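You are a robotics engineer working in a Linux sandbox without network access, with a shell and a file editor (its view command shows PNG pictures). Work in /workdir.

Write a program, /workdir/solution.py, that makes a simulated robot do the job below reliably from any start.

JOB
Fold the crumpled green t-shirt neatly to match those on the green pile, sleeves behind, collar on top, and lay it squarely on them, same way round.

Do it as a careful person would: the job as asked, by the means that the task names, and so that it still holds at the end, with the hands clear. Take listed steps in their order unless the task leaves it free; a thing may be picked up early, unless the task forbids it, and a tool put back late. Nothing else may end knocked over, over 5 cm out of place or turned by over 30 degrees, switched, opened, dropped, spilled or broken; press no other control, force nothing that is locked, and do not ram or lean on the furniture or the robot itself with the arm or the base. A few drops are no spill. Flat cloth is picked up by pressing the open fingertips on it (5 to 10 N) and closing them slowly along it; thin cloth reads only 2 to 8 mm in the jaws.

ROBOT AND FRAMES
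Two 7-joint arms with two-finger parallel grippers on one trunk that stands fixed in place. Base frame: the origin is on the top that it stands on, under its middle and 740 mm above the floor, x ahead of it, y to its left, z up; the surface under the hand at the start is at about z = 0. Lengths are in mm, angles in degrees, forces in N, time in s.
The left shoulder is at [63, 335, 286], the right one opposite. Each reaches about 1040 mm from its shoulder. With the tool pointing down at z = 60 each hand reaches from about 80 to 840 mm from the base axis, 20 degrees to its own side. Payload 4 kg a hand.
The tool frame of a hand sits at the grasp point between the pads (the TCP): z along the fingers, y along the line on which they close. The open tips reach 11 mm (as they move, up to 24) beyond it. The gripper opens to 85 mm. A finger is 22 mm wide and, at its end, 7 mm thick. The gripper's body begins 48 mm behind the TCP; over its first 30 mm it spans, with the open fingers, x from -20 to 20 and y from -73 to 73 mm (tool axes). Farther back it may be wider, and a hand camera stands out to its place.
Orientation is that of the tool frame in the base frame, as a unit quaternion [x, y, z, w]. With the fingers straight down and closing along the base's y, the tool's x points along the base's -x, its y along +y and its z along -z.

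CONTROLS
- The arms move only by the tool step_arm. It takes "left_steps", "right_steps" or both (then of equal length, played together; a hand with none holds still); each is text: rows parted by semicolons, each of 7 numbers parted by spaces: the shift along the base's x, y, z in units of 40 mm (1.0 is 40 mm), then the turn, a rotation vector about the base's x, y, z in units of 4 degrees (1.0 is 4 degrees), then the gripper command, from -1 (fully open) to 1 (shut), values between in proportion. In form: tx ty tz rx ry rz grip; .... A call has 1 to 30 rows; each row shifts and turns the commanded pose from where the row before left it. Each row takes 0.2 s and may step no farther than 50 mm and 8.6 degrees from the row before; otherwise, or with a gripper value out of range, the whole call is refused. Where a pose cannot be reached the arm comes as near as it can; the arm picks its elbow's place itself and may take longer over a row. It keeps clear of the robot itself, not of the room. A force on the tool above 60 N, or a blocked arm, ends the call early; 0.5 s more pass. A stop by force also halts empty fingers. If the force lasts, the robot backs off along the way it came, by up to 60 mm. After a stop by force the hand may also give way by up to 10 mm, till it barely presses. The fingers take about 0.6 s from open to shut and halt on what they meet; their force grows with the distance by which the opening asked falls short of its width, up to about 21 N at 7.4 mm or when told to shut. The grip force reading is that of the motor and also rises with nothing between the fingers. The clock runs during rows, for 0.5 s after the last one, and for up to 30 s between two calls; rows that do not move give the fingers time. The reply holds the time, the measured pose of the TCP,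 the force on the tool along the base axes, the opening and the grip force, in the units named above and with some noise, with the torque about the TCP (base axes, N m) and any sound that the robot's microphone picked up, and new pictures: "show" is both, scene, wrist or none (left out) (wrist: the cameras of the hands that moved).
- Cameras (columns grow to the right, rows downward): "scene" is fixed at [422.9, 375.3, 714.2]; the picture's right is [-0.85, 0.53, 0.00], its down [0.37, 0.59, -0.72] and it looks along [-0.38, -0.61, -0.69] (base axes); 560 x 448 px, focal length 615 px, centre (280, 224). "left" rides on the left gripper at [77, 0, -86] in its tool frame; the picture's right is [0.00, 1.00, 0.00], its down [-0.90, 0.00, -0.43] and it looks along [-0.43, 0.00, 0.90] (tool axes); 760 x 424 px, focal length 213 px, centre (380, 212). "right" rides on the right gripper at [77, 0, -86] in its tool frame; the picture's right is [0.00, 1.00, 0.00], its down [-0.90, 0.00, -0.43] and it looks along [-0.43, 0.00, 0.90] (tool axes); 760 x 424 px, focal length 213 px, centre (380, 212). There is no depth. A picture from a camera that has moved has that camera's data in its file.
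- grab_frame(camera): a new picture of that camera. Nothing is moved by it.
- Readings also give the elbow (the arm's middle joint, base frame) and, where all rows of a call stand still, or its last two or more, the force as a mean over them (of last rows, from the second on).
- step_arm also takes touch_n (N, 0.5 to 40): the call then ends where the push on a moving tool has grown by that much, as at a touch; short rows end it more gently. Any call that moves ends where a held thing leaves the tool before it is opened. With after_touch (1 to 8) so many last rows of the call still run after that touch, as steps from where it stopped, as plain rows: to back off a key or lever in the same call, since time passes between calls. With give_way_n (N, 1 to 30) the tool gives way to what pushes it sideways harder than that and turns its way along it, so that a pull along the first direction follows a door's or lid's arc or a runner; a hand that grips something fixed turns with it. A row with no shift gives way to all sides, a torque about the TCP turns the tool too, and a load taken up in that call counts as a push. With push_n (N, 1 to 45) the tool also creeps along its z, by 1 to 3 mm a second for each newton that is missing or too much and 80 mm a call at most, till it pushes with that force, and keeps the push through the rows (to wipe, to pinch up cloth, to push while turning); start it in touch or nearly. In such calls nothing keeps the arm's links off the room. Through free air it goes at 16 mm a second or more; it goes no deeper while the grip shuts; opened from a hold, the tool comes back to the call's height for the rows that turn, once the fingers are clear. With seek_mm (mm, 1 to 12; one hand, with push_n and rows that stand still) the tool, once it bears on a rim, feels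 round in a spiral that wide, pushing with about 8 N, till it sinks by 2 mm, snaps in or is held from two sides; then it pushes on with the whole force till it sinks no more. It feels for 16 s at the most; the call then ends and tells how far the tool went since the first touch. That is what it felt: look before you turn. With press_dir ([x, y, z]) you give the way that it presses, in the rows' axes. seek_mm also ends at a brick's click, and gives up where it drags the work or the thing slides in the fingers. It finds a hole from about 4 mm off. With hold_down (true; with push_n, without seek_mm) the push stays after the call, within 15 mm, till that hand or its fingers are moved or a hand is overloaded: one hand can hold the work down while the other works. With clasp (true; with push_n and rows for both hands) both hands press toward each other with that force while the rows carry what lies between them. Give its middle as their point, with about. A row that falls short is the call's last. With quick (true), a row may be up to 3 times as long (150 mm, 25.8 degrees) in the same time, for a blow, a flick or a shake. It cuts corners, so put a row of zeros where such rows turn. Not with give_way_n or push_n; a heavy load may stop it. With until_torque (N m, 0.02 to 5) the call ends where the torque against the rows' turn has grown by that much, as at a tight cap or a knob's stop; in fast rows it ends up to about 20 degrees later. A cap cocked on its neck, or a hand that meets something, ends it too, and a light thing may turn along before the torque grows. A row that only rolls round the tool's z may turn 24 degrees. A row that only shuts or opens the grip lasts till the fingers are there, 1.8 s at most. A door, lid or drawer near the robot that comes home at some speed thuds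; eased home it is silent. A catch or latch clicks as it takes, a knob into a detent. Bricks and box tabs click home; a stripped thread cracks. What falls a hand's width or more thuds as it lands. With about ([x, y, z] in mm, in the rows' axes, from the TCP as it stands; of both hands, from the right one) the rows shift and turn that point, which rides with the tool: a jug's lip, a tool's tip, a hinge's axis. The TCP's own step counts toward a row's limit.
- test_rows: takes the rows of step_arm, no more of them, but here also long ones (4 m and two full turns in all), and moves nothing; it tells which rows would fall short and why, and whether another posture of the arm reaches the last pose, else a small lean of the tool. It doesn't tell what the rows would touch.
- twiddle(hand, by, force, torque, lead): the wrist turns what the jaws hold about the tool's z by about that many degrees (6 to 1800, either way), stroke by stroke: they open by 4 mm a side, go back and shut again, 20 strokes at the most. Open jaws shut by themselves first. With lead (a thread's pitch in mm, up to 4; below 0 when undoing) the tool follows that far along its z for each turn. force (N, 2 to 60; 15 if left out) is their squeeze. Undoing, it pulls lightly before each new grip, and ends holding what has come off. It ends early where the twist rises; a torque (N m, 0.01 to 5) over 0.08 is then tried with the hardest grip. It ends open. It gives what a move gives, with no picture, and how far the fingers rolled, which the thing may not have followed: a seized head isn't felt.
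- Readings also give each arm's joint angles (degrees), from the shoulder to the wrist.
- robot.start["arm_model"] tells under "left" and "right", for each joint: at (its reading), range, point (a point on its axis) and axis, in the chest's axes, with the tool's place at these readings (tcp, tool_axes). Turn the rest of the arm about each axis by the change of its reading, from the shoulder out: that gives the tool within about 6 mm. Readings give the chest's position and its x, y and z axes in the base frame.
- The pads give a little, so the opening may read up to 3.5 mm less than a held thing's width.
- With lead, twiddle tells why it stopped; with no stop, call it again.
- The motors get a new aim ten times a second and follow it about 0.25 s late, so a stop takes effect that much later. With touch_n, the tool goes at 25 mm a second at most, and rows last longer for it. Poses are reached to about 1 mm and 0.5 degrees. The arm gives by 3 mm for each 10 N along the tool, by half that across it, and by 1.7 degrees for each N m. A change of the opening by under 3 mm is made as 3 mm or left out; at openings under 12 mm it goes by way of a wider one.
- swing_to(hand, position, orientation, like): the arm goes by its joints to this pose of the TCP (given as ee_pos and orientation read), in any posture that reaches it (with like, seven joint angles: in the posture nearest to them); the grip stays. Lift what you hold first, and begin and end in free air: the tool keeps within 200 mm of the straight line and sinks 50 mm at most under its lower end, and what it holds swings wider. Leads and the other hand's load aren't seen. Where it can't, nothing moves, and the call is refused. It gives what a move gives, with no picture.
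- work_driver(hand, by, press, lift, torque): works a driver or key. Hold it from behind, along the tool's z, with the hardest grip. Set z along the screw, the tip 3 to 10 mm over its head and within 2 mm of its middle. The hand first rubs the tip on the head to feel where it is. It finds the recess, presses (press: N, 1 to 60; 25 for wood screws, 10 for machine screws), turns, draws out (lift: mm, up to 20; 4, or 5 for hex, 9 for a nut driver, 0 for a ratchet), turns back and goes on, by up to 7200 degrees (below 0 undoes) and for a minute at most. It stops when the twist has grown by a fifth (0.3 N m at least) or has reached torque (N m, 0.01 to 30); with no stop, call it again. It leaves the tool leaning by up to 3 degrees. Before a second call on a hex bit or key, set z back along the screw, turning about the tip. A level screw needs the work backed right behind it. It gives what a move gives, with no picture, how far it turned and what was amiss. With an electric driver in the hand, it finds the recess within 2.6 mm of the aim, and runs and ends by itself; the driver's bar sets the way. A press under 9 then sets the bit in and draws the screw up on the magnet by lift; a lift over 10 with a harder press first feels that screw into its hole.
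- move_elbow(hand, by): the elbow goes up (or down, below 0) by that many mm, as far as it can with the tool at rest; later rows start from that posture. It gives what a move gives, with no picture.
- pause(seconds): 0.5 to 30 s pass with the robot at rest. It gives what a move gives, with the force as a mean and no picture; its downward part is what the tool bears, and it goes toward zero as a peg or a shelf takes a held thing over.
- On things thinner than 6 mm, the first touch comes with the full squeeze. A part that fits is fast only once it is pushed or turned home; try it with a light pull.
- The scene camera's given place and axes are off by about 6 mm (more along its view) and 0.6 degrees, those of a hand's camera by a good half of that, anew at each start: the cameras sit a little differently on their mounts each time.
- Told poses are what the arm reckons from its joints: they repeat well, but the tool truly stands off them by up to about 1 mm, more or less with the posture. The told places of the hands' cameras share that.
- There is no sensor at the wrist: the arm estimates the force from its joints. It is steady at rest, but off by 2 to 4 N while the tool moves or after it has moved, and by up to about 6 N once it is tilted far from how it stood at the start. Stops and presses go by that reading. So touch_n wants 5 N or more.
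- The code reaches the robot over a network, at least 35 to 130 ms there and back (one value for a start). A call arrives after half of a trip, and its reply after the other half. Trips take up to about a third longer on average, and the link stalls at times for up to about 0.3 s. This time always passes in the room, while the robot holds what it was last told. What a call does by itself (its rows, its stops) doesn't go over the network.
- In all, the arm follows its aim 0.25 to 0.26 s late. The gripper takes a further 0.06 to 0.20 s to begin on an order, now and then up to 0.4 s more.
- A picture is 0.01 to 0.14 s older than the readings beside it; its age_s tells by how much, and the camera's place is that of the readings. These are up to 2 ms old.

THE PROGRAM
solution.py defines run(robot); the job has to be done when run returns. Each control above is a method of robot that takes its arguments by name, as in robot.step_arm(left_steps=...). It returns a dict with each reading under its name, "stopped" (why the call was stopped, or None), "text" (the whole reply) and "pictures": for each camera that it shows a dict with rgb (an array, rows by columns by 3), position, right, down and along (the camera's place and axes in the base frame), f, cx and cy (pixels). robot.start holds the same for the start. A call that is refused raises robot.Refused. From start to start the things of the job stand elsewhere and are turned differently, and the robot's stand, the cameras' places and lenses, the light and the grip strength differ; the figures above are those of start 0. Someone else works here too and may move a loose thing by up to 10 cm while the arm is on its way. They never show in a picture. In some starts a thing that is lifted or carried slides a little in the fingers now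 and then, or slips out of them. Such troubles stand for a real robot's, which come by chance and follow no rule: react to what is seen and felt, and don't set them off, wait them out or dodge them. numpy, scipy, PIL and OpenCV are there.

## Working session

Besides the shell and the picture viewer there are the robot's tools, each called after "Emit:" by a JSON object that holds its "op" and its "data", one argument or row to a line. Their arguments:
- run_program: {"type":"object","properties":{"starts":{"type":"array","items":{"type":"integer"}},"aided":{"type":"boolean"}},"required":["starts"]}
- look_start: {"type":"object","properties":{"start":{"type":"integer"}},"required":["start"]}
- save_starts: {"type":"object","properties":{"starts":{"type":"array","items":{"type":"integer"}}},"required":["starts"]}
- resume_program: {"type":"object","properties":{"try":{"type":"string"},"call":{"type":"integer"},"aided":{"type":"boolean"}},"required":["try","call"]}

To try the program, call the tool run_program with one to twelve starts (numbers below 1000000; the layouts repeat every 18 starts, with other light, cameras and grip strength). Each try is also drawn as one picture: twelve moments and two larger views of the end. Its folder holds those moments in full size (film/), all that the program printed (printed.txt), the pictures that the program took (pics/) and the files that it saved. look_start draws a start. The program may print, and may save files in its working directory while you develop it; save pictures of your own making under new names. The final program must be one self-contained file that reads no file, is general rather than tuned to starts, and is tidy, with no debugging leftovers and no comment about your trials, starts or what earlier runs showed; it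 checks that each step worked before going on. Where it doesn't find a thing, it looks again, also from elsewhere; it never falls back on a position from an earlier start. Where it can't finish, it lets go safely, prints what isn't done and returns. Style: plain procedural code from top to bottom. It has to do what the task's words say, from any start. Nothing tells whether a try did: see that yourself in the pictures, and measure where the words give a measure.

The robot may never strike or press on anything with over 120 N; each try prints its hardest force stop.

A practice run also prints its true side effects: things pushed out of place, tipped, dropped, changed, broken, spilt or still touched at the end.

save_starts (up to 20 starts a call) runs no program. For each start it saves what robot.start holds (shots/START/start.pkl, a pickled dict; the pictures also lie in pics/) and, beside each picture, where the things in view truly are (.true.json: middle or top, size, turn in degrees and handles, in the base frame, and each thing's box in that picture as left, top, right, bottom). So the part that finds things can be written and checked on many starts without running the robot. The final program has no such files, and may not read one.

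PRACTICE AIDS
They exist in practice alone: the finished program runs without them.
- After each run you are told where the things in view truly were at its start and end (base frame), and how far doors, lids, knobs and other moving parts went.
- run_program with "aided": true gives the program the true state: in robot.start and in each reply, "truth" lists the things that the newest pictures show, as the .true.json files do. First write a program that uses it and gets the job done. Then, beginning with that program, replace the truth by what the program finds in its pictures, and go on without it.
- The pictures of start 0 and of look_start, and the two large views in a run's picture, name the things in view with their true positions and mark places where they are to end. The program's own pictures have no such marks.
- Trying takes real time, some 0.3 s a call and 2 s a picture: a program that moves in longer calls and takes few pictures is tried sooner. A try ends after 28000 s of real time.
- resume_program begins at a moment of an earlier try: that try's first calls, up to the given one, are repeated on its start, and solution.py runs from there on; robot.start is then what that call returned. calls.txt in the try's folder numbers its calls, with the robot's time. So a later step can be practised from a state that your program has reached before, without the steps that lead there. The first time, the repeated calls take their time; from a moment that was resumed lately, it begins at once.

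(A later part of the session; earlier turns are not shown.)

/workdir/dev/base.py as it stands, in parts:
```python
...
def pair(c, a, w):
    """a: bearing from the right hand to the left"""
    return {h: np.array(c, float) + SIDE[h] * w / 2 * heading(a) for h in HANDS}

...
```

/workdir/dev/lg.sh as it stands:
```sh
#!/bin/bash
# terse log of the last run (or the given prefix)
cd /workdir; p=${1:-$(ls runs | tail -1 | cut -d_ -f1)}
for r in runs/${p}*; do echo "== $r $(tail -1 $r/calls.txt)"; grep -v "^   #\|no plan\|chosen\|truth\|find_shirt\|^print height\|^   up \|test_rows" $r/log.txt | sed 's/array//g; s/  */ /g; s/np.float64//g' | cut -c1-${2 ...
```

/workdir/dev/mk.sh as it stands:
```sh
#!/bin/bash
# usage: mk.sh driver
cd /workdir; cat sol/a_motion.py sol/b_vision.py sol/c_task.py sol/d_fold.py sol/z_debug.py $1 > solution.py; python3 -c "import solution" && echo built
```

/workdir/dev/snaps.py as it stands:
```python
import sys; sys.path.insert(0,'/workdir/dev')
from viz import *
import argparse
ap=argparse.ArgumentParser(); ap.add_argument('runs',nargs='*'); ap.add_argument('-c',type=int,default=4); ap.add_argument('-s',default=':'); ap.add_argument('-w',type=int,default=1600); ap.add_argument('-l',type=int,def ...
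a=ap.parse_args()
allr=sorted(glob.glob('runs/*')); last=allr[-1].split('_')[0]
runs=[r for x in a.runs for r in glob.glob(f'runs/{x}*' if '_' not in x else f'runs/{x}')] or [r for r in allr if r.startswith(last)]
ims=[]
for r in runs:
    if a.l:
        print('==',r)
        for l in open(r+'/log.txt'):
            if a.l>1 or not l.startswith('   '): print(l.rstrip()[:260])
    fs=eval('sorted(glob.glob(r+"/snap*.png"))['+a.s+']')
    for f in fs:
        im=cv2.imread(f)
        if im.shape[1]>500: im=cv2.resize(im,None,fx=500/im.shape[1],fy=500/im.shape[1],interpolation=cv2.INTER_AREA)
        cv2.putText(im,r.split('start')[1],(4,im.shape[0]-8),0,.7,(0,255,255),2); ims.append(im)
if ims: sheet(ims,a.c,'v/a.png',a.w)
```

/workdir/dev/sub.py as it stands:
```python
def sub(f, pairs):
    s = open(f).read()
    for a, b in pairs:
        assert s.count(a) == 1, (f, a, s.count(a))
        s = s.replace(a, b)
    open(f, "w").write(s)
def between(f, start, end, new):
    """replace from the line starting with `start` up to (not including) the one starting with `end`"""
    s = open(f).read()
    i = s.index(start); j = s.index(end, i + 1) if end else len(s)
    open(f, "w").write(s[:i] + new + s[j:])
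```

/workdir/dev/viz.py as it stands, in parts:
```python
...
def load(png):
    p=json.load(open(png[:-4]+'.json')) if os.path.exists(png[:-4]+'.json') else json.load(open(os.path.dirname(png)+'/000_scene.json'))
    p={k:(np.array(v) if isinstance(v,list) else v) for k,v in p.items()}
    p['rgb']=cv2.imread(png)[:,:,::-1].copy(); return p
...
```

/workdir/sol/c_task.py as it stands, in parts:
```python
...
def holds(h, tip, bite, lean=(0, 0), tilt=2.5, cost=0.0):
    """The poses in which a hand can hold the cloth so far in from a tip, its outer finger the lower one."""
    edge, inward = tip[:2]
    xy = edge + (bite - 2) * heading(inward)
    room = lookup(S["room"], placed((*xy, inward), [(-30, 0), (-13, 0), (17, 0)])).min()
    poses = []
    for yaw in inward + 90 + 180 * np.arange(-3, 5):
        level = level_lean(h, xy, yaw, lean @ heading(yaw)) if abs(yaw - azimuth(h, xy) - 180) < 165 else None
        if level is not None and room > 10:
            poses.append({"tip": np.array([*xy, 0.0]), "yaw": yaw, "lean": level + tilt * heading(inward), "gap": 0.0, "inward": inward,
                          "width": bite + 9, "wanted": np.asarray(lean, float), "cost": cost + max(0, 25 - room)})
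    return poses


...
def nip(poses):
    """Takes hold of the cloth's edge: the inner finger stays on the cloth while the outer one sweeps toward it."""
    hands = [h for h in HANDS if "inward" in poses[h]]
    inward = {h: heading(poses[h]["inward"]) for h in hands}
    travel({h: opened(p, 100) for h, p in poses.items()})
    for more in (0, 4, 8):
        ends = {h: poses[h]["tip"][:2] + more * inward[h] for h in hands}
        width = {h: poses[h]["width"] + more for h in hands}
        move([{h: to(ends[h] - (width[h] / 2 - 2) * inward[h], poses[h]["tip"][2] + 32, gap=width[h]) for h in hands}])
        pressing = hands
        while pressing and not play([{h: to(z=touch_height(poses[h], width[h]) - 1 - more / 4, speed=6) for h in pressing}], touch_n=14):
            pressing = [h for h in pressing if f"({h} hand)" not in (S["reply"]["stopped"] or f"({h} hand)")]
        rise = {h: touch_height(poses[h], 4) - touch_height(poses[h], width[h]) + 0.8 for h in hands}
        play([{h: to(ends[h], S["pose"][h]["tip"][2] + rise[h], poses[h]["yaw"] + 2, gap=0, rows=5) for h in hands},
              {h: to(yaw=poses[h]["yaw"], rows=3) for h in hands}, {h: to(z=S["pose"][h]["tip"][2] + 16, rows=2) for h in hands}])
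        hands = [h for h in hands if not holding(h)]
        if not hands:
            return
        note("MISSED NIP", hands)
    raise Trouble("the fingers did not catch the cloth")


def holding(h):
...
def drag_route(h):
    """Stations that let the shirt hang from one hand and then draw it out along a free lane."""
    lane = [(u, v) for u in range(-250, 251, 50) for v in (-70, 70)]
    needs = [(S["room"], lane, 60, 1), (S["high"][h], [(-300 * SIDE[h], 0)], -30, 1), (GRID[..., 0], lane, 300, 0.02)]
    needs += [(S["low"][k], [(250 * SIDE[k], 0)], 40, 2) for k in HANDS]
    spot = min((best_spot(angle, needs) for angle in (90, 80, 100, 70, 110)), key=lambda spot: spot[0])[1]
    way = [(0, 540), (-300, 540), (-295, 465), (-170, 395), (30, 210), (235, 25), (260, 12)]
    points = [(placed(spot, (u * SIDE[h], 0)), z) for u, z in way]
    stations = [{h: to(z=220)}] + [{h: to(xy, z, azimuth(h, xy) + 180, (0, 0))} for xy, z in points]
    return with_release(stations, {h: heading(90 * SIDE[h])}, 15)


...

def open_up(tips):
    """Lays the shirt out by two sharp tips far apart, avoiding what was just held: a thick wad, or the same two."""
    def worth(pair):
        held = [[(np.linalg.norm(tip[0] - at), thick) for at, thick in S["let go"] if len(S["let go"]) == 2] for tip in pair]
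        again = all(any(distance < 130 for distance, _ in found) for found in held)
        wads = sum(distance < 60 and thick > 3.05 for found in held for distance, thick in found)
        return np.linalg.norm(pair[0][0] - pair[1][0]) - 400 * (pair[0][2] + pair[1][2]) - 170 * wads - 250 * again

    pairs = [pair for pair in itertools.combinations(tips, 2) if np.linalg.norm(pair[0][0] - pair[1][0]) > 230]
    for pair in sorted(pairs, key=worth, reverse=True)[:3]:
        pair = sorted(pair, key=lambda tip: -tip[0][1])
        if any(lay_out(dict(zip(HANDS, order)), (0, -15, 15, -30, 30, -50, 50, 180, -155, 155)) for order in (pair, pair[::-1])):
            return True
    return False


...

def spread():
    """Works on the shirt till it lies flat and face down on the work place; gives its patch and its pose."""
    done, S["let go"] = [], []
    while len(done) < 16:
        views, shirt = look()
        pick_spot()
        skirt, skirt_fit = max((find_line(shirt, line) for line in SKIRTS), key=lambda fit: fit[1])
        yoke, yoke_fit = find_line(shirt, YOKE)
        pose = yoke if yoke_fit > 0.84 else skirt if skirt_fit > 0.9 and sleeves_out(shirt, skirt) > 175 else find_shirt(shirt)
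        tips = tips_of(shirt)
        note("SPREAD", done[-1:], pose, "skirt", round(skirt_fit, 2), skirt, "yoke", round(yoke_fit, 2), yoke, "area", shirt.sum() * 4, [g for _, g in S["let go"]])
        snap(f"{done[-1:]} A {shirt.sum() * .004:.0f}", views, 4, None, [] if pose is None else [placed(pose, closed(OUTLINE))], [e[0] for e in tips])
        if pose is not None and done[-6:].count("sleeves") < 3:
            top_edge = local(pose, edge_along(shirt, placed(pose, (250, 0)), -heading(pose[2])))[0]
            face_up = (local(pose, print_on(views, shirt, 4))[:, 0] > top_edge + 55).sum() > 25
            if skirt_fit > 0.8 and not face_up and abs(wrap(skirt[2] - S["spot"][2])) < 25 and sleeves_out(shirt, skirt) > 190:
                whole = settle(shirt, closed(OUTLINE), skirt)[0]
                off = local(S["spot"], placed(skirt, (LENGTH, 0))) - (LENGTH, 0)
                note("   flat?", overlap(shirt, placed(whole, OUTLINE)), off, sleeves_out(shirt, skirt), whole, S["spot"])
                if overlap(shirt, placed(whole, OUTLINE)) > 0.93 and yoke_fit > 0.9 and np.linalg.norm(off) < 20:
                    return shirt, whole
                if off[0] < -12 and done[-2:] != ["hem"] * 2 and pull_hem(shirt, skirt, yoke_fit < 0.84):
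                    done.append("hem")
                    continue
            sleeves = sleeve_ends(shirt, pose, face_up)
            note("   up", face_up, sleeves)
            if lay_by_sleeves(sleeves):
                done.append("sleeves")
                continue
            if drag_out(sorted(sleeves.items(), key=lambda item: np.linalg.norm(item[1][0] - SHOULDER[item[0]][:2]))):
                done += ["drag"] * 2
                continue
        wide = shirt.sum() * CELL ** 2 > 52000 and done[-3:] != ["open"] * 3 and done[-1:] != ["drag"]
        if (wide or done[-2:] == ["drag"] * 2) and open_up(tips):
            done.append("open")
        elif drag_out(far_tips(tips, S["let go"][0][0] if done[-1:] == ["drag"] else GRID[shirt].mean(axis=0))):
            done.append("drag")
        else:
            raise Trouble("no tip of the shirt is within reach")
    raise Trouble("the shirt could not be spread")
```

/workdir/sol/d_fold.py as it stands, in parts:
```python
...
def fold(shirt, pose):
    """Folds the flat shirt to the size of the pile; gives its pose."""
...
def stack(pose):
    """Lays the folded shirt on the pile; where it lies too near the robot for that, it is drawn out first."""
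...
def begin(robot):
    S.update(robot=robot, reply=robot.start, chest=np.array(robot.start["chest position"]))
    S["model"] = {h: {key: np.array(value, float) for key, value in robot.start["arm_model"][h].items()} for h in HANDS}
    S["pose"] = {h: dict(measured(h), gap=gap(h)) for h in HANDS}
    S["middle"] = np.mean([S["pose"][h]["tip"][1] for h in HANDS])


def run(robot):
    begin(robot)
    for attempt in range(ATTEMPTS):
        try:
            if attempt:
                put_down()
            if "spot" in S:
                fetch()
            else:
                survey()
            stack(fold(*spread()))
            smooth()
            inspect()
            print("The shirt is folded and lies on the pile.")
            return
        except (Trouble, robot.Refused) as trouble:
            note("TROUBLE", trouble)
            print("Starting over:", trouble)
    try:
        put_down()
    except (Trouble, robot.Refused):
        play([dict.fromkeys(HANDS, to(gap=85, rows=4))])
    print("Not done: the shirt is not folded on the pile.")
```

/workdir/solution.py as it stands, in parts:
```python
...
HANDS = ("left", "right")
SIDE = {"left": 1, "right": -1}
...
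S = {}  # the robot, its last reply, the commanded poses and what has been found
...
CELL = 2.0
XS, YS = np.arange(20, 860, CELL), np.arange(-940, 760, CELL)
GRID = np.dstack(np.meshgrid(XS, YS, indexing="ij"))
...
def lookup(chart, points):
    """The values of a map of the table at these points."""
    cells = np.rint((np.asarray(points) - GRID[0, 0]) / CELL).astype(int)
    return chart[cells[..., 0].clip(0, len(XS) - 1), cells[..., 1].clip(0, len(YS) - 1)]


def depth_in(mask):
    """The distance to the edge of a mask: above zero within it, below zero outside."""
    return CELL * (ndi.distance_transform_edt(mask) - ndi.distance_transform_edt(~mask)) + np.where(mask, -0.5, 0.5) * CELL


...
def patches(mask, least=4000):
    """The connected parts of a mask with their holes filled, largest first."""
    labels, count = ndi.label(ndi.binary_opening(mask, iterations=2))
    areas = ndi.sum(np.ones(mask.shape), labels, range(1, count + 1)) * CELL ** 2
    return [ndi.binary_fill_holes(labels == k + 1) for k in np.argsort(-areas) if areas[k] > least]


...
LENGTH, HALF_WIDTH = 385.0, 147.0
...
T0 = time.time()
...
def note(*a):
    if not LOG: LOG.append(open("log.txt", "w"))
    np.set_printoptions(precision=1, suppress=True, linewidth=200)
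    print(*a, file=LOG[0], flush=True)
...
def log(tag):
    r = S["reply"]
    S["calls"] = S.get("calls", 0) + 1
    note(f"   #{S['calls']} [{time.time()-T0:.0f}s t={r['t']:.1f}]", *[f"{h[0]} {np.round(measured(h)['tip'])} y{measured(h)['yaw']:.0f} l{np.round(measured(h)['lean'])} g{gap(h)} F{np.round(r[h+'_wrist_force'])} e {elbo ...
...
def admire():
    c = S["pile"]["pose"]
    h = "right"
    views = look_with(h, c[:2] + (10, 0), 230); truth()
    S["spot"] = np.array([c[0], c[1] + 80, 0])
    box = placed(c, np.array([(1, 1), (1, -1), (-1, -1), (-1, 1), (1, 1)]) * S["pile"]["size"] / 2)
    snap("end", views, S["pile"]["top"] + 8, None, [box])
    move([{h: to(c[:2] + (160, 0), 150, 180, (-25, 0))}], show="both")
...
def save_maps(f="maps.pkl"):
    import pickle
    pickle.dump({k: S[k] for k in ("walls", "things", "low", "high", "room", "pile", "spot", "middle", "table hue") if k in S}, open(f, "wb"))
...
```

View /workdir/v/a.png

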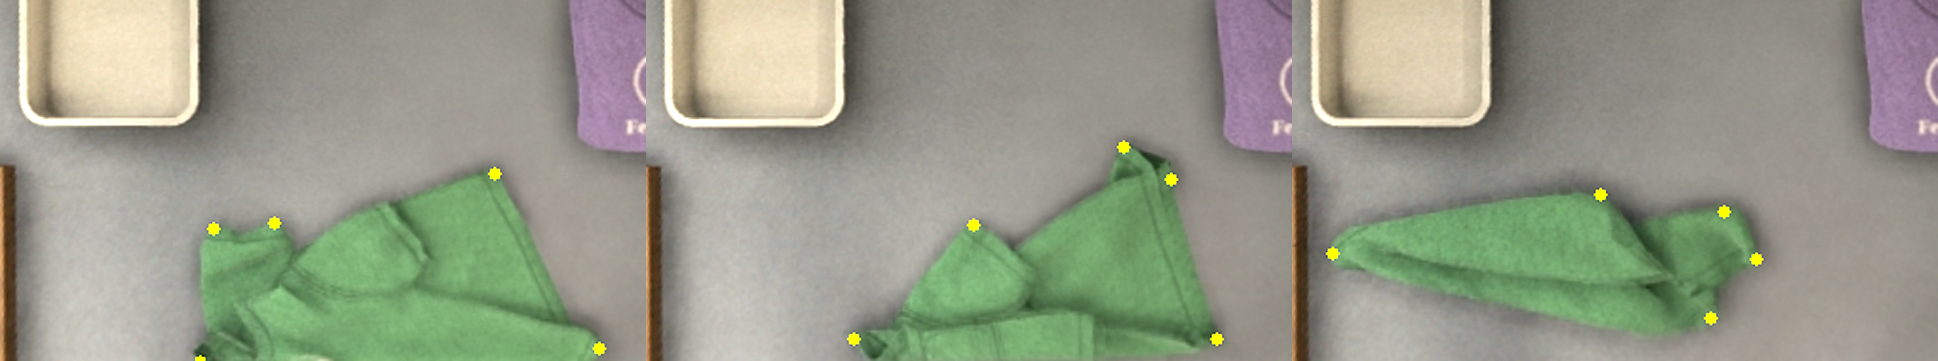

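```bash
cd /workdir; python3 - <<'EOF'
import sys; sys.path.insert(0,'dev')
from sub import *
sub('sol/c_task.py', [
('''        if level is not None and room > 10:''','''        if level is not None and room > 10 and all(np.linalg.norm(xy - at) > 30 for at in S["missed"]):'''),
('''        if not hands:
            return
        note("MISSED NIP", hands)
''','''        if not hands:
            S["missed"] = []
            return
        note("MISSED NIP", hands)
    S["missed"] += [poses[h]["tip"][:2] for h in hands]
'''),
('''    needs += [(S["low"][k], [(250 * SIDE[k], 0)], 40, 2) for k in HANDS]
''','''    needs += [(S["low"][k], [(250 * SIDE[k], 0)], 40, 2) for k in HANDS] + [(S["room"], [(295 * SIDE[h], 0)], 60, 1)]
'''),
('''def open_up(tips):
    """Lays the shirt out by two sharp tips far apart, avoiding what was just held: a thick wad, or the same two."""
''','''def hem_like(shirt, pair):
    """Whether two tips are sharp and joined by a straight edge as long as the hem."""
    (a, _, blunt_a), (b, _, blunt_b) = pair
    return (max(blunt_a, blunt_b) < 0.04 and abs(np.linalg.norm(a - b) - 2 * HALF_WIDTH + 22) < 22
            and abs(lookup(depth_in(shirt), np.linspace(a, b, 9))).max() < 16)


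def open_up(shirt, pairs):
    """Lays the shirt out by its hem, or by two sharp tips far apart, avoiding what was just held: a thick wad, or the same two."""
'''),
('''        return np.linalg.norm(pair[0][0] - pair[1][0]) - 400 * (pair[0][2] + pair[1][2]) - 170 * wads - 250 * again

    pairs = [pair for pair in itertools.combinations(tips, 2) if np.linalg.norm(pair[0][0] - pair[1][0]) > 230]
''','''        return np.linalg.norm(pair[0][0] - pair[1][0]) + 190 * hem_like(shirt, pair) - 400 * (pair[0][2] + pair[1][2]) - 170 * wads - 250 * again

'''),
('''def spread():
    """Works on the shirt till it lies flat and face down on the work place; gives its patch and its pose."""
''','''def spread(anew):
    """Works on the shirt till it lies flat and face down on the work place; gives its patch and its pose.

    When it is to be spread anew, the shirt is moved at least once, however it lies.
    """
'''),
('''and np.linalg.norm(off) < 20:''','''and np.linalg.norm(off) < 20 and (done or not anew):'''),
('''        wide = shirt.sum() * CELL ** 2 > 52000 and done[-3:] != ["open"] * 3 and done[-1:] != ["drag"]
        if (wide or done[-2:] == ["drag"] * 2) and open_up(tips):
''','''        pairs = [pair for pair in itertools.combinations(tips, 2) if np.linalg.norm(pair[0][0] - pair[1][0]) > 230]
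        if done[-2:] != ["drag"] * 2 and (shirt.sum() * CELL ** 2 < 52000 or done[-1:] == ["drag"]):
            pairs = [pair for pair in pairs if done[-1:] == ["open"] and hem_like(shirt, pair)]
        if done[-3:] != ["open"] * 3 and open_up(shirt, pairs):
''')])
sub('sol/d_fold.py', [("stack(fold(*spread()))","stack(fold(*spread(attempt > 0)))"),
('''chest=np.array(robot.start["chest position"]))''','''chest=np.array(robot.start["chest position"]), missed=[])''')])
EOF
cat > dev/g1.py <<'EOF'
ATTEMPTS = 4
LIMIT = 1500
job = run
class Late(Exception): pass
_pull_hem = pull_hem
def pull_hem(*a):
    if not _pull_hem(*a):
        note("DEV pull_hem had no plan"); return False
    return True
_survey = survey
def survey():
    _survey(); save_maps()
_tips_of = tips_of
def tips_of(shirt):
    import pickle
    pickle.dump(np.packbits(shirt), open(f"mask{S.get('snaps', 0) + 1:02d}.pkl", "wb"))
    if time.time() - T0 > LIMIT: raise Late()
    return _tips_of(shirt)
def run(robot):
    try: job(robot)
    except Late: print("DEV: cut off"); return
    if "spot" in S: admire()
EOF
dev/mk.sh dev/g1.py; cat > dev/t11.py <<'EOF'
import sys; sys.path.insert(0,'/workdir')
from solution import *
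import glob,pickle
# hem_like on old snaps (mask from the picture itself)
for r in sys.argv[1:]:
    spot=pickle.load(open(f'/workdir/runs/{r}/maps.pkl','rb'))["spot"]; j=int((spot[1]-YS[0])/CELL)
    for f in sorted(glob.glob(f'/workdir/runs/{r}/snap*.png')):
        im=cv2.imread(f).astype(float)
        if im.shape[1]!=500: continue
        im=im[::-1,::-1]; c=np.log(im+4); g=(c[...,1]-np.maximum(c[...,0],c[...,2])>0.16)|((im[...,0]<10)&(im[...,1]>240)&(im[...,2]>240))
        m=np.zeros(GRID.shape[:2],bool); m[10:370,j-290:j+210]=g
        ps=[p for p in patches(ndi.binary_closing(m,iterations=2),6000) if GRID[p].mean(axis=0)[1]>spot[1]-300]
        if not ps: continue
        tips=tips_of.__globals__["_tips_of"](ps[0])
        out=[(np.round(a[0]).tolist(),np.round(b[0]).tolist()) for a,b in itertools.combinations(tips,2) if hem_like(ps[0],(a,b))]
        if out: print(r,f[-6:-4],ps[0].sum()*4//1000,out)
EOF
python3 dev/t11.py 062_start12 060_start21 060_start25 054_start12
```

```text
built
062_start12 02 46 [([356.0, 499.0], [439.0, 242.0])]
060_start21 03 50 [([489.0, 210.0], [288.0, 17.0])]
060_start21 17 112 [([621.0, 212.0], [605.0, -69.0])]
060_start21 19 85 [([511.0, 230.0], [511.0, -41.0])]
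060_start21 20 111 [([653.0, 190.0], [639.0, -70.0])]
060_start21 21 108 [([519.0, 243.0], [529.0, -39.0])]
060_start21 22 120 [([605.0, 227.0], [613.0, -65.0])]
060_start25 05 94 [([236.0, -441.0], [207.0, -156.0])]
060_start25 08 81 [([471.0, -335.0], [471.0, -43.0])]
060_start25 09 115 [([593.0, -339.0], [597.0, -63.0])]
060_start25 11 118 [([601.0, -345.0], [603.0, -67.0])]
054_start12 10 79 [([505.0, 238.0], [452.0, -39.0])]
054_start12 11 113 [([597.0, -19.0], [613.0, 269.0])]
054_start12 13 89 [([493.0, 283.0], [501.0, -1.0])]
054_start12 14 117 [([589.0, 271.0], [603.0, -19.0])]
```

```bash
cd /workdir; python3 - <<'EOF'
import sys; sys.path.insert(0,'dev')
from sub import *
between('sol/c_task.py','def hem_like(','    def worth(pair):','''def open_up(tips):
    """Lays the shirt out by two sharp tips far apart, avoiding what was just held: a thick wad, or the same two."""
''')
sub('sol/c_task.py', [
(''' + 190 * hem_like(shirt, pair) - 400 * (pair[0][2] + pair[1][2]) - 170 * wads - 250 * again

''',''' - 400 * (pair[0][2] + pair[1][2]) - 170 * wads - 250 * again

    pairs = [pair for pair in itertools.combinations(tips, 2) if np.linalg.norm(pair[0][0] - pair[1][0]) > 230]
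'''),
('''        pairs = [pair for pair in itertools.combinations(tips, 2) if np.linalg.norm(pair[0][0] - pair[1][0]) > 230]
        if done[-2:] != ["drag"] * 2 and (shirt.sum() * CELL ** 2 < 52000 or done[-1:] == ["drag"]):
            pairs = [pair for pair in pairs if done[-1:] == ["open"] and hem_like(shirt, pair)]
        if done[-3:] != ["open"] * 3 and open_up(shirt, pairs):
''','''        wide = shirt.sum() * CELL ** 2 > 52000 and done[-3:] != ["open"] * 3 and done[-1:] != ["drag"]
        if (wide or done[-2:] == ["drag"] * 2) and open_up(tips):
''')])
EOF
dev/mk.sh dev/g1.py; sed -n '/^def open_up/,/^def sleeve_ends/p' solution.py
```

```text
built
def open_up(tips):
    """Lays the shirt out by two sharp tips far apart, avoiding what was just held: a thick wad, or the same two."""
    def worth(pair):
        held = [[(np.linalg.norm(tip[0] - at), thick) for at, thick in S["let go"] if len(S["let go"]) == 2] for tip in pair]
        again = all(any(distance < 130 for distance, _ in found) for found in held)
        wads = sum(distance < 60 and thick > 3.05 for found in held for distance, thick in found)
        return np.linalg.norm(pair[0][0] - pair[1][0]) - 400 * (pair[0][2] + pair[1][2]) - 170 * wads - 250 * again

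    pairs = [pair for pair in itertools.combinations(tips, 2) if np.linalg.norm(pair[0][0] - pair[1][0]) > 230]
    for pair in sorted(pairs, key=worth, reverse=True)[:3]:
        pair = sorted(pair, key=lambda tip: -tip[0][1])
        if any(lay_out(dict(zip(HANDS, order)), (0, -15, 15, -30, 30, -50, 50, 180, -155, 155)) for order in (pair, pair[::-1])):
            return True
    return False


def sleeve_ends(shirt, pose, face_up):
```

Emit:
{"op": "run_program", "data": {
  "starts": [23,34,36],
  "aided": true
}}

```text
start 23: the program ran to its end; ended at 458 s after 157 calls; force stops 0; side effects: none; picture: runs/063_start23/film.png
truly, at the start (base frame, mm): green t-shirt middle [321.0, -30.0, 22.0], its own corners (two of the hem, then the upper outer ends) [[254.0, -58.0, 17.0], [266.0, -28.0, 2.0], [316.0, -59.0, 1.0], [298.0, 84.0, 1.0]], the middle of its top edge [359.0, -25.0, 4.0], 24% lying open; folded purple t-shirt middle [604.0, -246.0, 30.0], turned -89.0 degrees; folded green t-shirt middle [334.0, -382.0, 51.0], turned -90.0 degrees; peg basket middle [625.0, 310.0, 25.0], turned -90.0 degrees; folded purple t-shirt middle [610.0, -252.0, 10.0], turned -91.0 degrees; folded green t-shirt middle [329.0, -381.0, 30.0], turned -89.0 degrees; folded green t-shirt middle [335.0, -387.0, 10.0], turned -91.0 degrees
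truly, at the end (base frame, mm): green t-shirt middle [326.0, -376.0, 72.0], its own corners (two of the hem, then the upper outer ends) [[409.0, -339.0, 70.0], [414.0, -432.0, 70.0], [352.0, -364.0, 65.0], [335.0, -414.0, 70.0]], the middle of its top edge [417.0, -377.0, 63.0], 29% lying open; folded green t-shirt middle [334.0, -382.0, 51.0], turned -90.0 degrees; folded purple t-shirt middle [604.0, -246.0, 30.0], turned -89.0 degrees; folded green t-shirt middle [329.0, -381.0, 30.0], turned -89.0 degrees; folded purple t-shirt middle [610.0, -252.0, 10.0], turned -91.0 degrees; folded green t-shirt middle [335.0, -387.0, 10.0], turned -91.0 degrees; peg basket middle [625.0, 310.0, 25.0], turned -90.0 degrees; guest tray middle [355.0, 530.0, 13.0], turned -90.0 degrees
The shirt is folded and lies on the pile.

start 34: the program ran to its end; ended at 508 s after 186 calls; force stops 0; side effects: none; picture: runs/063_start34/film.png
truly, at the start (base frame, mm): green t-shirt middle [330.0, -210.0, 22.0], its own corners (two of the hem, then the upper outer ends) [[267.0, -248.0, 17.0], [275.0, -216.0, 2.0], [329.0, -239.0, 1.0], [291.0, -100.0, 1.0]], the middle of its top edge [366.0, -200.0, 4.0], 23% lying open; folded green t-shirt middle [334.0, -582.0, 51.0], turned -90.0 degrees; folded green t-shirt middle [329.0, -581.0, 30.0], turned -89.0 degrees; folded green t-shirt middle [335.0, -587.0, 10.0], turned -91.0 degrees; folded purple t-shirt middle [604.0, -446.0, 30.0], turned -89.0 degrees; folded purple t-shirt middle [610.0, -452.0, 10.0], turned -91.0 degrees; peg basket middle [625.0, 110.0, 25.0], turned -90.0 degrees
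truly, at the end (base frame, mm): green t-shirt middle [292.0, -228.0, 12.0], its own corners (two of the hem, then the upper outer ends) [[437.0, -69.0, 2.0], [396.0, -195.0, 2.0], [307.0, -327.0, 12.0], [188.0, -80.0, 7.0]], the middle of its top edge [281.0, -294.0, 22.0], 47% lying open
DEV: cut off

start 36: the program ran to its end; ended at 535 s after 190 calls; force stops 0; side effects: none; picture: runs/063_start36/film.png
truly, at the start (base frame, mm): green t-shirt middle [295.0, -144.0, 22.0], its own corners (two of the hem, then the upper outer ends) [[233.0, -182.0, 17.0], [240.0, -151.0, 2.0], [294.0, -173.0, 1.0], [255.0, -35.0, 1.0]], the middle of its top edge [331.0, -133.0, 4.0], 23% lying open; folded green t-shirt middle [284.0, -482.0, 51.0], turned -90.0 degrees; folded green t-shirt middle [279.0, -481.0, 30.0], turned -89.0 degrees; folded green t-shirt middle [285.0, -487.0, 10.0], turned -91.0 degrees; folded purple t-shirt middle [554.0, -346.0, 30.0], turned -89.0 degrees; folded purple t-shirt middle [560.0, -352.0, 10.0], turned -91.0 degrees; peg basket middle [575.0, 210.0, 25.0], turned -90.0 degrees
truly, at the end (base frame, mm): green t-shirt middle [280.0, -482.0, 72.0], its own corners (two of the hem, then the upper outer ends) [[363.0, -456.0, 70.0], [370.0, -530.0, 71.0], [294.0, -457.0, 74.0], [309.0, -519.0, 73.0]], the middle of its top edge [373.0, -483.0, 68.0], 28% lying open; folded green t-shirt middle [284.0, -482.0, 51.0], turned -90.0 degrees; folded purple t-shirt middle [554.0, -346.0, 30.0], turned -89.0 degrees; folded green t-shirt middle [279.0, -481.0, 30.0], turned -89.0 degrees; folded green t-shirt middle [285.0, -487.0, 10.0], turned -91.0 degrees; folded purple t-shirt middle [560.0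, -352.0, 10.0], turned -91.0 degrees; guest tray middle [305.0, 430.0, 13.0], turned -90.0 degrees; peg basket middle [575.0, 210.0, 25.0], turned -90.0 degrees; guest soap middle [225.0, 610.0, 26.0], turned -99.0 degrees; guest soap middle [315.0, 642.0, 26.0], turned -94.0 degrees
The shirt is folded and lies on the pile.
```

```bash
cd /workdir; dev/lg.sh 063 130 | grep -v "^drag_out\|^lay_out\|^pull_hem"; python3 dev/snaps.py -c 9 -w 2000
```

```text
== runs/063_start23 157 458.4 s step_arm
pile 62 (([ 332., -381., -180.]), ([194., 176.]))
spot [260. 36. 0.] 11
SPREAD [] None skirt 0.51 [ 0. -95.1 20.5] yoke 0.38 [385.9 0.7 205.4] area 24768 []
SPREAD ['drag'] None skirt 0.65 [ 60.1 -17.5 0.1] yoke 0.69 [ 440.8 -120. 157.3] area 39664 [3.2]
SPREAD ['drag'] None skirt 0.61 [68. 77.9 16.7] yoke 0.54 [446.1 224.6 207.4] area 37512 [2.8]
SPREAD ['open'] None skirt 0.81 [ 250.9 -184.7 79.9] yoke 0.56 [ 421.8 -148.4 114.3] area 84136 [2.4, 2.8]
SPREAD ['open'] None skirt 0.68 [661.2 18.2 180.2] yoke 0.76 [449.1 -79.8 145.7] area 66172 [2.0, 2.0]
SPREAD ['open'] [146.4 61.1 352.7] skirt 1.0 [146.4 61.1 352.7] yoke 0.46 [502.7 -55.7 144.7] area 76260 [2.4, 2.4]
 flat? 0.6238887774881359 [-116.7 -23.7] 203.12555467420995 [145.9 43.7 353.7] [260. 36. 0.]
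SPREAD ['hem'] [259.1 21.2 1.5] skirt 0.98 [259.9 38.7 -0.3] yoke 0.91 [259.1 21.2 1.5] area 110448 [1.6, 1.6]
SPREAD ['drag'] None skirt 0.68 [640.7 -37.6 165.1] yoke 0.47 [446. 103.9 176.6] area 53596 [2.4]
SPREAD ['open'] [153.2 23.8 2.1] skirt 1.0 [153.2 23.8 2.1] yoke 0.51 [508. 130.4 214.5] area 81108 [2.4, 2.0]
 flat? 0.6555946376426864 [-107.1 2.2] 215.1826877195904 [154.5 22.4 1.5] [260. 36. 0.]
SPREAD ['hem'] [262.2 23.5 1.9] skirt 1.0 [267.9 23.1 1.9] yoke 1.0 [262.2 23.5 1.9] area 114580 [1.6, 1.6]
 flat? 0.9418538669515004 [ 7.7 -0. ] 219.99762583992228 [264.9 24.6 2.6] [260. 36. 0.]
CHECK a side fold [268. 18.9 -0. ] 0.77 0.913 50:-133/83 110:-213/83 180:-129/85 250:-127/87 310:-125/85 370:-123/85 u -0/390
CHECK a side fold [268.8 18.9 0.3] 0.98 0.948 50:-85/83 110:-85/83 180:-86/84 250:-86/86 310:-84/84 370:-85/83 u -1/391
ELBOW OFF left 27 [100.7 17.9 64.7 132.5 -13.3 26.6 -97.5] [88.8, 18.7, 51.0, 132.6, -34.2, 27.0, -76.5]
ELBOW OFF right 33 [ 98.2 20.9 57.5 127.8 -25.3 31.1 -90.5] [86.0, 19.5, 42.0, 127.4, -26.1, 28.5, -89.6]
CHECK the last fold [271.8 17.2 1.2] 0.97 0.942 50:-84/84 110:-86/87 180:-87/85 u -1/206
pile 61 (([ 332.5, -379.9, 178. ]), ([196.5, 178.2]))
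felt 59.61825553352831 61
CHECK the folded shirt [270.1 17.7 1. ] 0.97 0.936 50:-85/83 110:-86/86 180:-87/85 u 3/208
INSPECT 85 61 585 546 overhang 18 shift [ -1.7 -18.8]
== runs/063_start34 186 508.4 s swing_to
pile 50 (([ 329., -581., -180.]), ([196., 176.]))
spot [ 236. -156. 0.] 18
SPREAD [] None skirt 0.47 [ 25.9 -325.5 29.5] yoke 0.34 [ 389.2 -164.3 217.1] area 24624 []
SPREAD ['drag'] None skirt 0.78 [ 696.2 -230.3 181.7] yoke 0.51 [ 300.4 -277.9 -2. ] area 39124 [2.9]
SPREAD ['drag'] None skirt 0.66 [ 681.9 -146.3 196.2] yoke 0.51 [ 473.7 -177.2 182.5] area 42908 [2.9]
SPREAD ['open'] None skirt 0.69 [634.8 -83.8 182.5] yoke 0.54 [396.1 -15.4 218.8] area 59720 [5.2, 2.0]
SPREAD ['open'] [315.6 10.3 271.2] skirt 0.95 [274. 18.9 282.2] yoke 0.79 [310.6 8.1 271.6] area 100664 [2.3, 2.0]
SPREAD ['sleeves'] [ 130.3 -125.3 353.1] skirt 1.0 [ 130.3 -125.3 353.1] yoke 0.47 [ 480.9 -243.7 142.3] area 76840 [2.0, 2.3]
SPREAD ['sleeves'] [ 110. -130.2 353.5] skirt 1.0 [ 110. -130.2 353.5] yoke 0.5 [467.2 -95.3 209.9] area 74176 [3.5, 2.0]
 flat? 0.5851298423460488 [-128.5 -17.9] 191.01729712041188 [ 110.7 -133.1 352. ] [ 236. -156. 0.]
SPREAD ['hem'] [ 256.1 -170.6 1. ] skirt 1.0 [ 256.1 -170.6 1. ] yoke 0.81 [ 261.6 -154. -0.8] area 107436 [2.9, 2.3]
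SPREAD ['sleeves'] [ 165.2 -137.2 357.2] skirt 1.0 [ 165.2 -137.2 357.2] yoke 0.75 [ 189.3 -119.7 352.4] area 103768 [2.0, 3.2]
SPREAD ['open'] None skirt 0.64 [ 643.3 -129.1 180.7] yoke 0.6 [377.4 -24. 222.6] area 56020 [2.9, 2.9]
SPREAD ['open'] [ 124.6 -181.4 6.6] skirt 1.0 [ 124.6 -181.4 6.6] yoke 0.47 [477.2 -71.8 216.7] area 74080 [2.9, 2.9]
SPREAD ['open'] None skirt 0.68 [ 641.1 -184.8 178.9] yoke 0.71 [ 414.5 -279.4 134.1] area 60964 [1.7, 2.3]
SPREAD ['drag'] None skirt 0.7 [ 678.4 -189.2 170.9] yoke 0.53 [ 289.7 -101.5 -0.7] area 40428 [2.9]
SPREAD ['drag'] None skirt 0.63 [ 84.6 -124.5 339.5] yoke 0.62 [ 465.9 -158.6 187.2] area 48616 [2.9]
SPREAD ['open'] None skirt 0.68 [ 129.9 -342.4 48.3] yoke 0.57 [ 376.5 -334.9 132.6] area 54956 [2.3, 2.9]
== runs/063_start36 190 535.2 s step_arm
pile 55 (([ 280.2, -484.2, -178.5]), ([195.9, 177.1]))
spot [212. -60. 0.] 24
SPREAD [] None skirt 0.51 [ -9.3 -253.7 28.5] yoke 0.37 [352. -87.1 218.1] area 26880 []
SPREAD ['drag'] None skirt 0.65 [647.2 32.5 191.9] yoke 0.72 [436.8 -33.7 183.2] area 45392 [2.7]
SPREAD ['drag'] None skirt 0.6 [636.9 -92.6 175.4] yoke 0.79 [412.4 -3. 173.9] area 45580 [2.4]
SPREAD ['open'] None skirt 0.66 [612.2 -62. 180.4] yoke 0.71 [ 394.6 -164.4 143.9] area 66344 [2.4, 2.4]
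SPREAD ['open'] [ 93.9 -30.3 354.3] skirt 1.0 [ 93.9 -30.3 354.3] yoke 0.5 [ 463.8 -127.5 150.1] area 76704 [2.4, 2.4]
 flat? 0.6070205479452054 [-120. -8.8] 194.2175471694367 [ 94. -35.6 354.5] [212. -60. 0.]
SPREAD ['hem'] [208. -58.3 -0.8] skirt 1.0 [208. -58.3 -0.8] yoke 0.82 [213. -82. 2.] area 108096 [1.9, 2.4]
SPREAD ['drag'] None skirt 0.56 [668.8 -56. 174.3] yoke 0.54 [240.3 -33.7 -2.2] area 42116 [2.4]
MISSED NIP ['left']
SPREAD ['open'] None skirt 0.63 [622.1 -76.8 181.3] yoke 0.74 [ 414.7 -188.1 135.3] area 72588 [1.9, 2.4]
SPREAD ['open'] [101.2 -18.7 350.5] skirt 0.96 [101.2 -18.7 350.5] yoke 0.49 [ 441. -179.7 140. ] area 75876 [1.9, 2.4]
 flat? 0.5971345951629863 [-116.1 -22.4] 190.0060518588494 [ 99. -38.2 352.3] [212. -60. 0.]
SPREAD ['hem'] [215.1 -69.2 0.8] skirt 1.0 [215.1 -69.2 0.8] yoke 0.82 [224.2 -88.2 1.8] area 106824 [2.4, 2.4]
 flat? 0.9005509921238549 [ 3.1 -3.8] 209.77037804707652 [217.1 -74.9 1. ] [212. -60. 0.]
SPREAD ['sleeves'] [130.9 -66.8 2.3] skirt 1.0 [130.9 -66.8 2.3] yoke 0.63 [170. -80.9 0.7] area 100140 [1.9, 2.7]
 flat? 0.8357732858773756 [-81.4 8.9] 211.98040919412233 [132.9 -70.8 2.1] [212. -60. 0.]
SPREAD ['hem'] [219.5 -81.7 1. ] skirt 1.0 [216. -69. 0.2] yoke 0.93 [219.5 -81.7 1. ] area 111960 [2.4, 2.7]
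 flat? 0.9372203344211554 [ 4. -8.] 214.75750073370438 [217.1 -78.2 1.4] [212. -60. 0.]
CHECK a side fold [220. -76. 0.1] 0.8 0.92 50:-140/86 110:-220/86 180:-134/88 250:-131/89 310:-129/87 370:-127/85 u 6/386
CHECK a side fold [223. -79.1 1.4] 0.96 0.95 50:-88/88 110:-88/87 180:-85/85 250:-85/87 310:-85/84 370:-84/82 u 4/385
ELBOW OFF left 67 [ 113.4 21. 64.1 127.4 -44.1 33.4 -110. ] [111.4, 30.1, 64.5, 123.9, -41.8, 37.0, -111.6]
CHECK the last fold [223.6 -78. 0.4] 0.96 0.957 50:-86/90 110:-89/89 180:-85/87 u 4/204
pile 58 (([ 281.2, -484.1, -178.5]), ([194. , 176.8]))
felt 59.66262298249196 58
CHECK the folded shirt [224.6 -78.6 0.6] 0.97 0.964 50:-88/90 110:-89/89 180:-85/89 u 3/203
CHECK the folded shirt [335.1 -80.4 1.7] 0.97 0.974 50:-87/89 110:-89/89 180:-87/89 u 1/204
INSPECT 82 58 503 535 overhang 5 shift [-4.2 -6.1]
```

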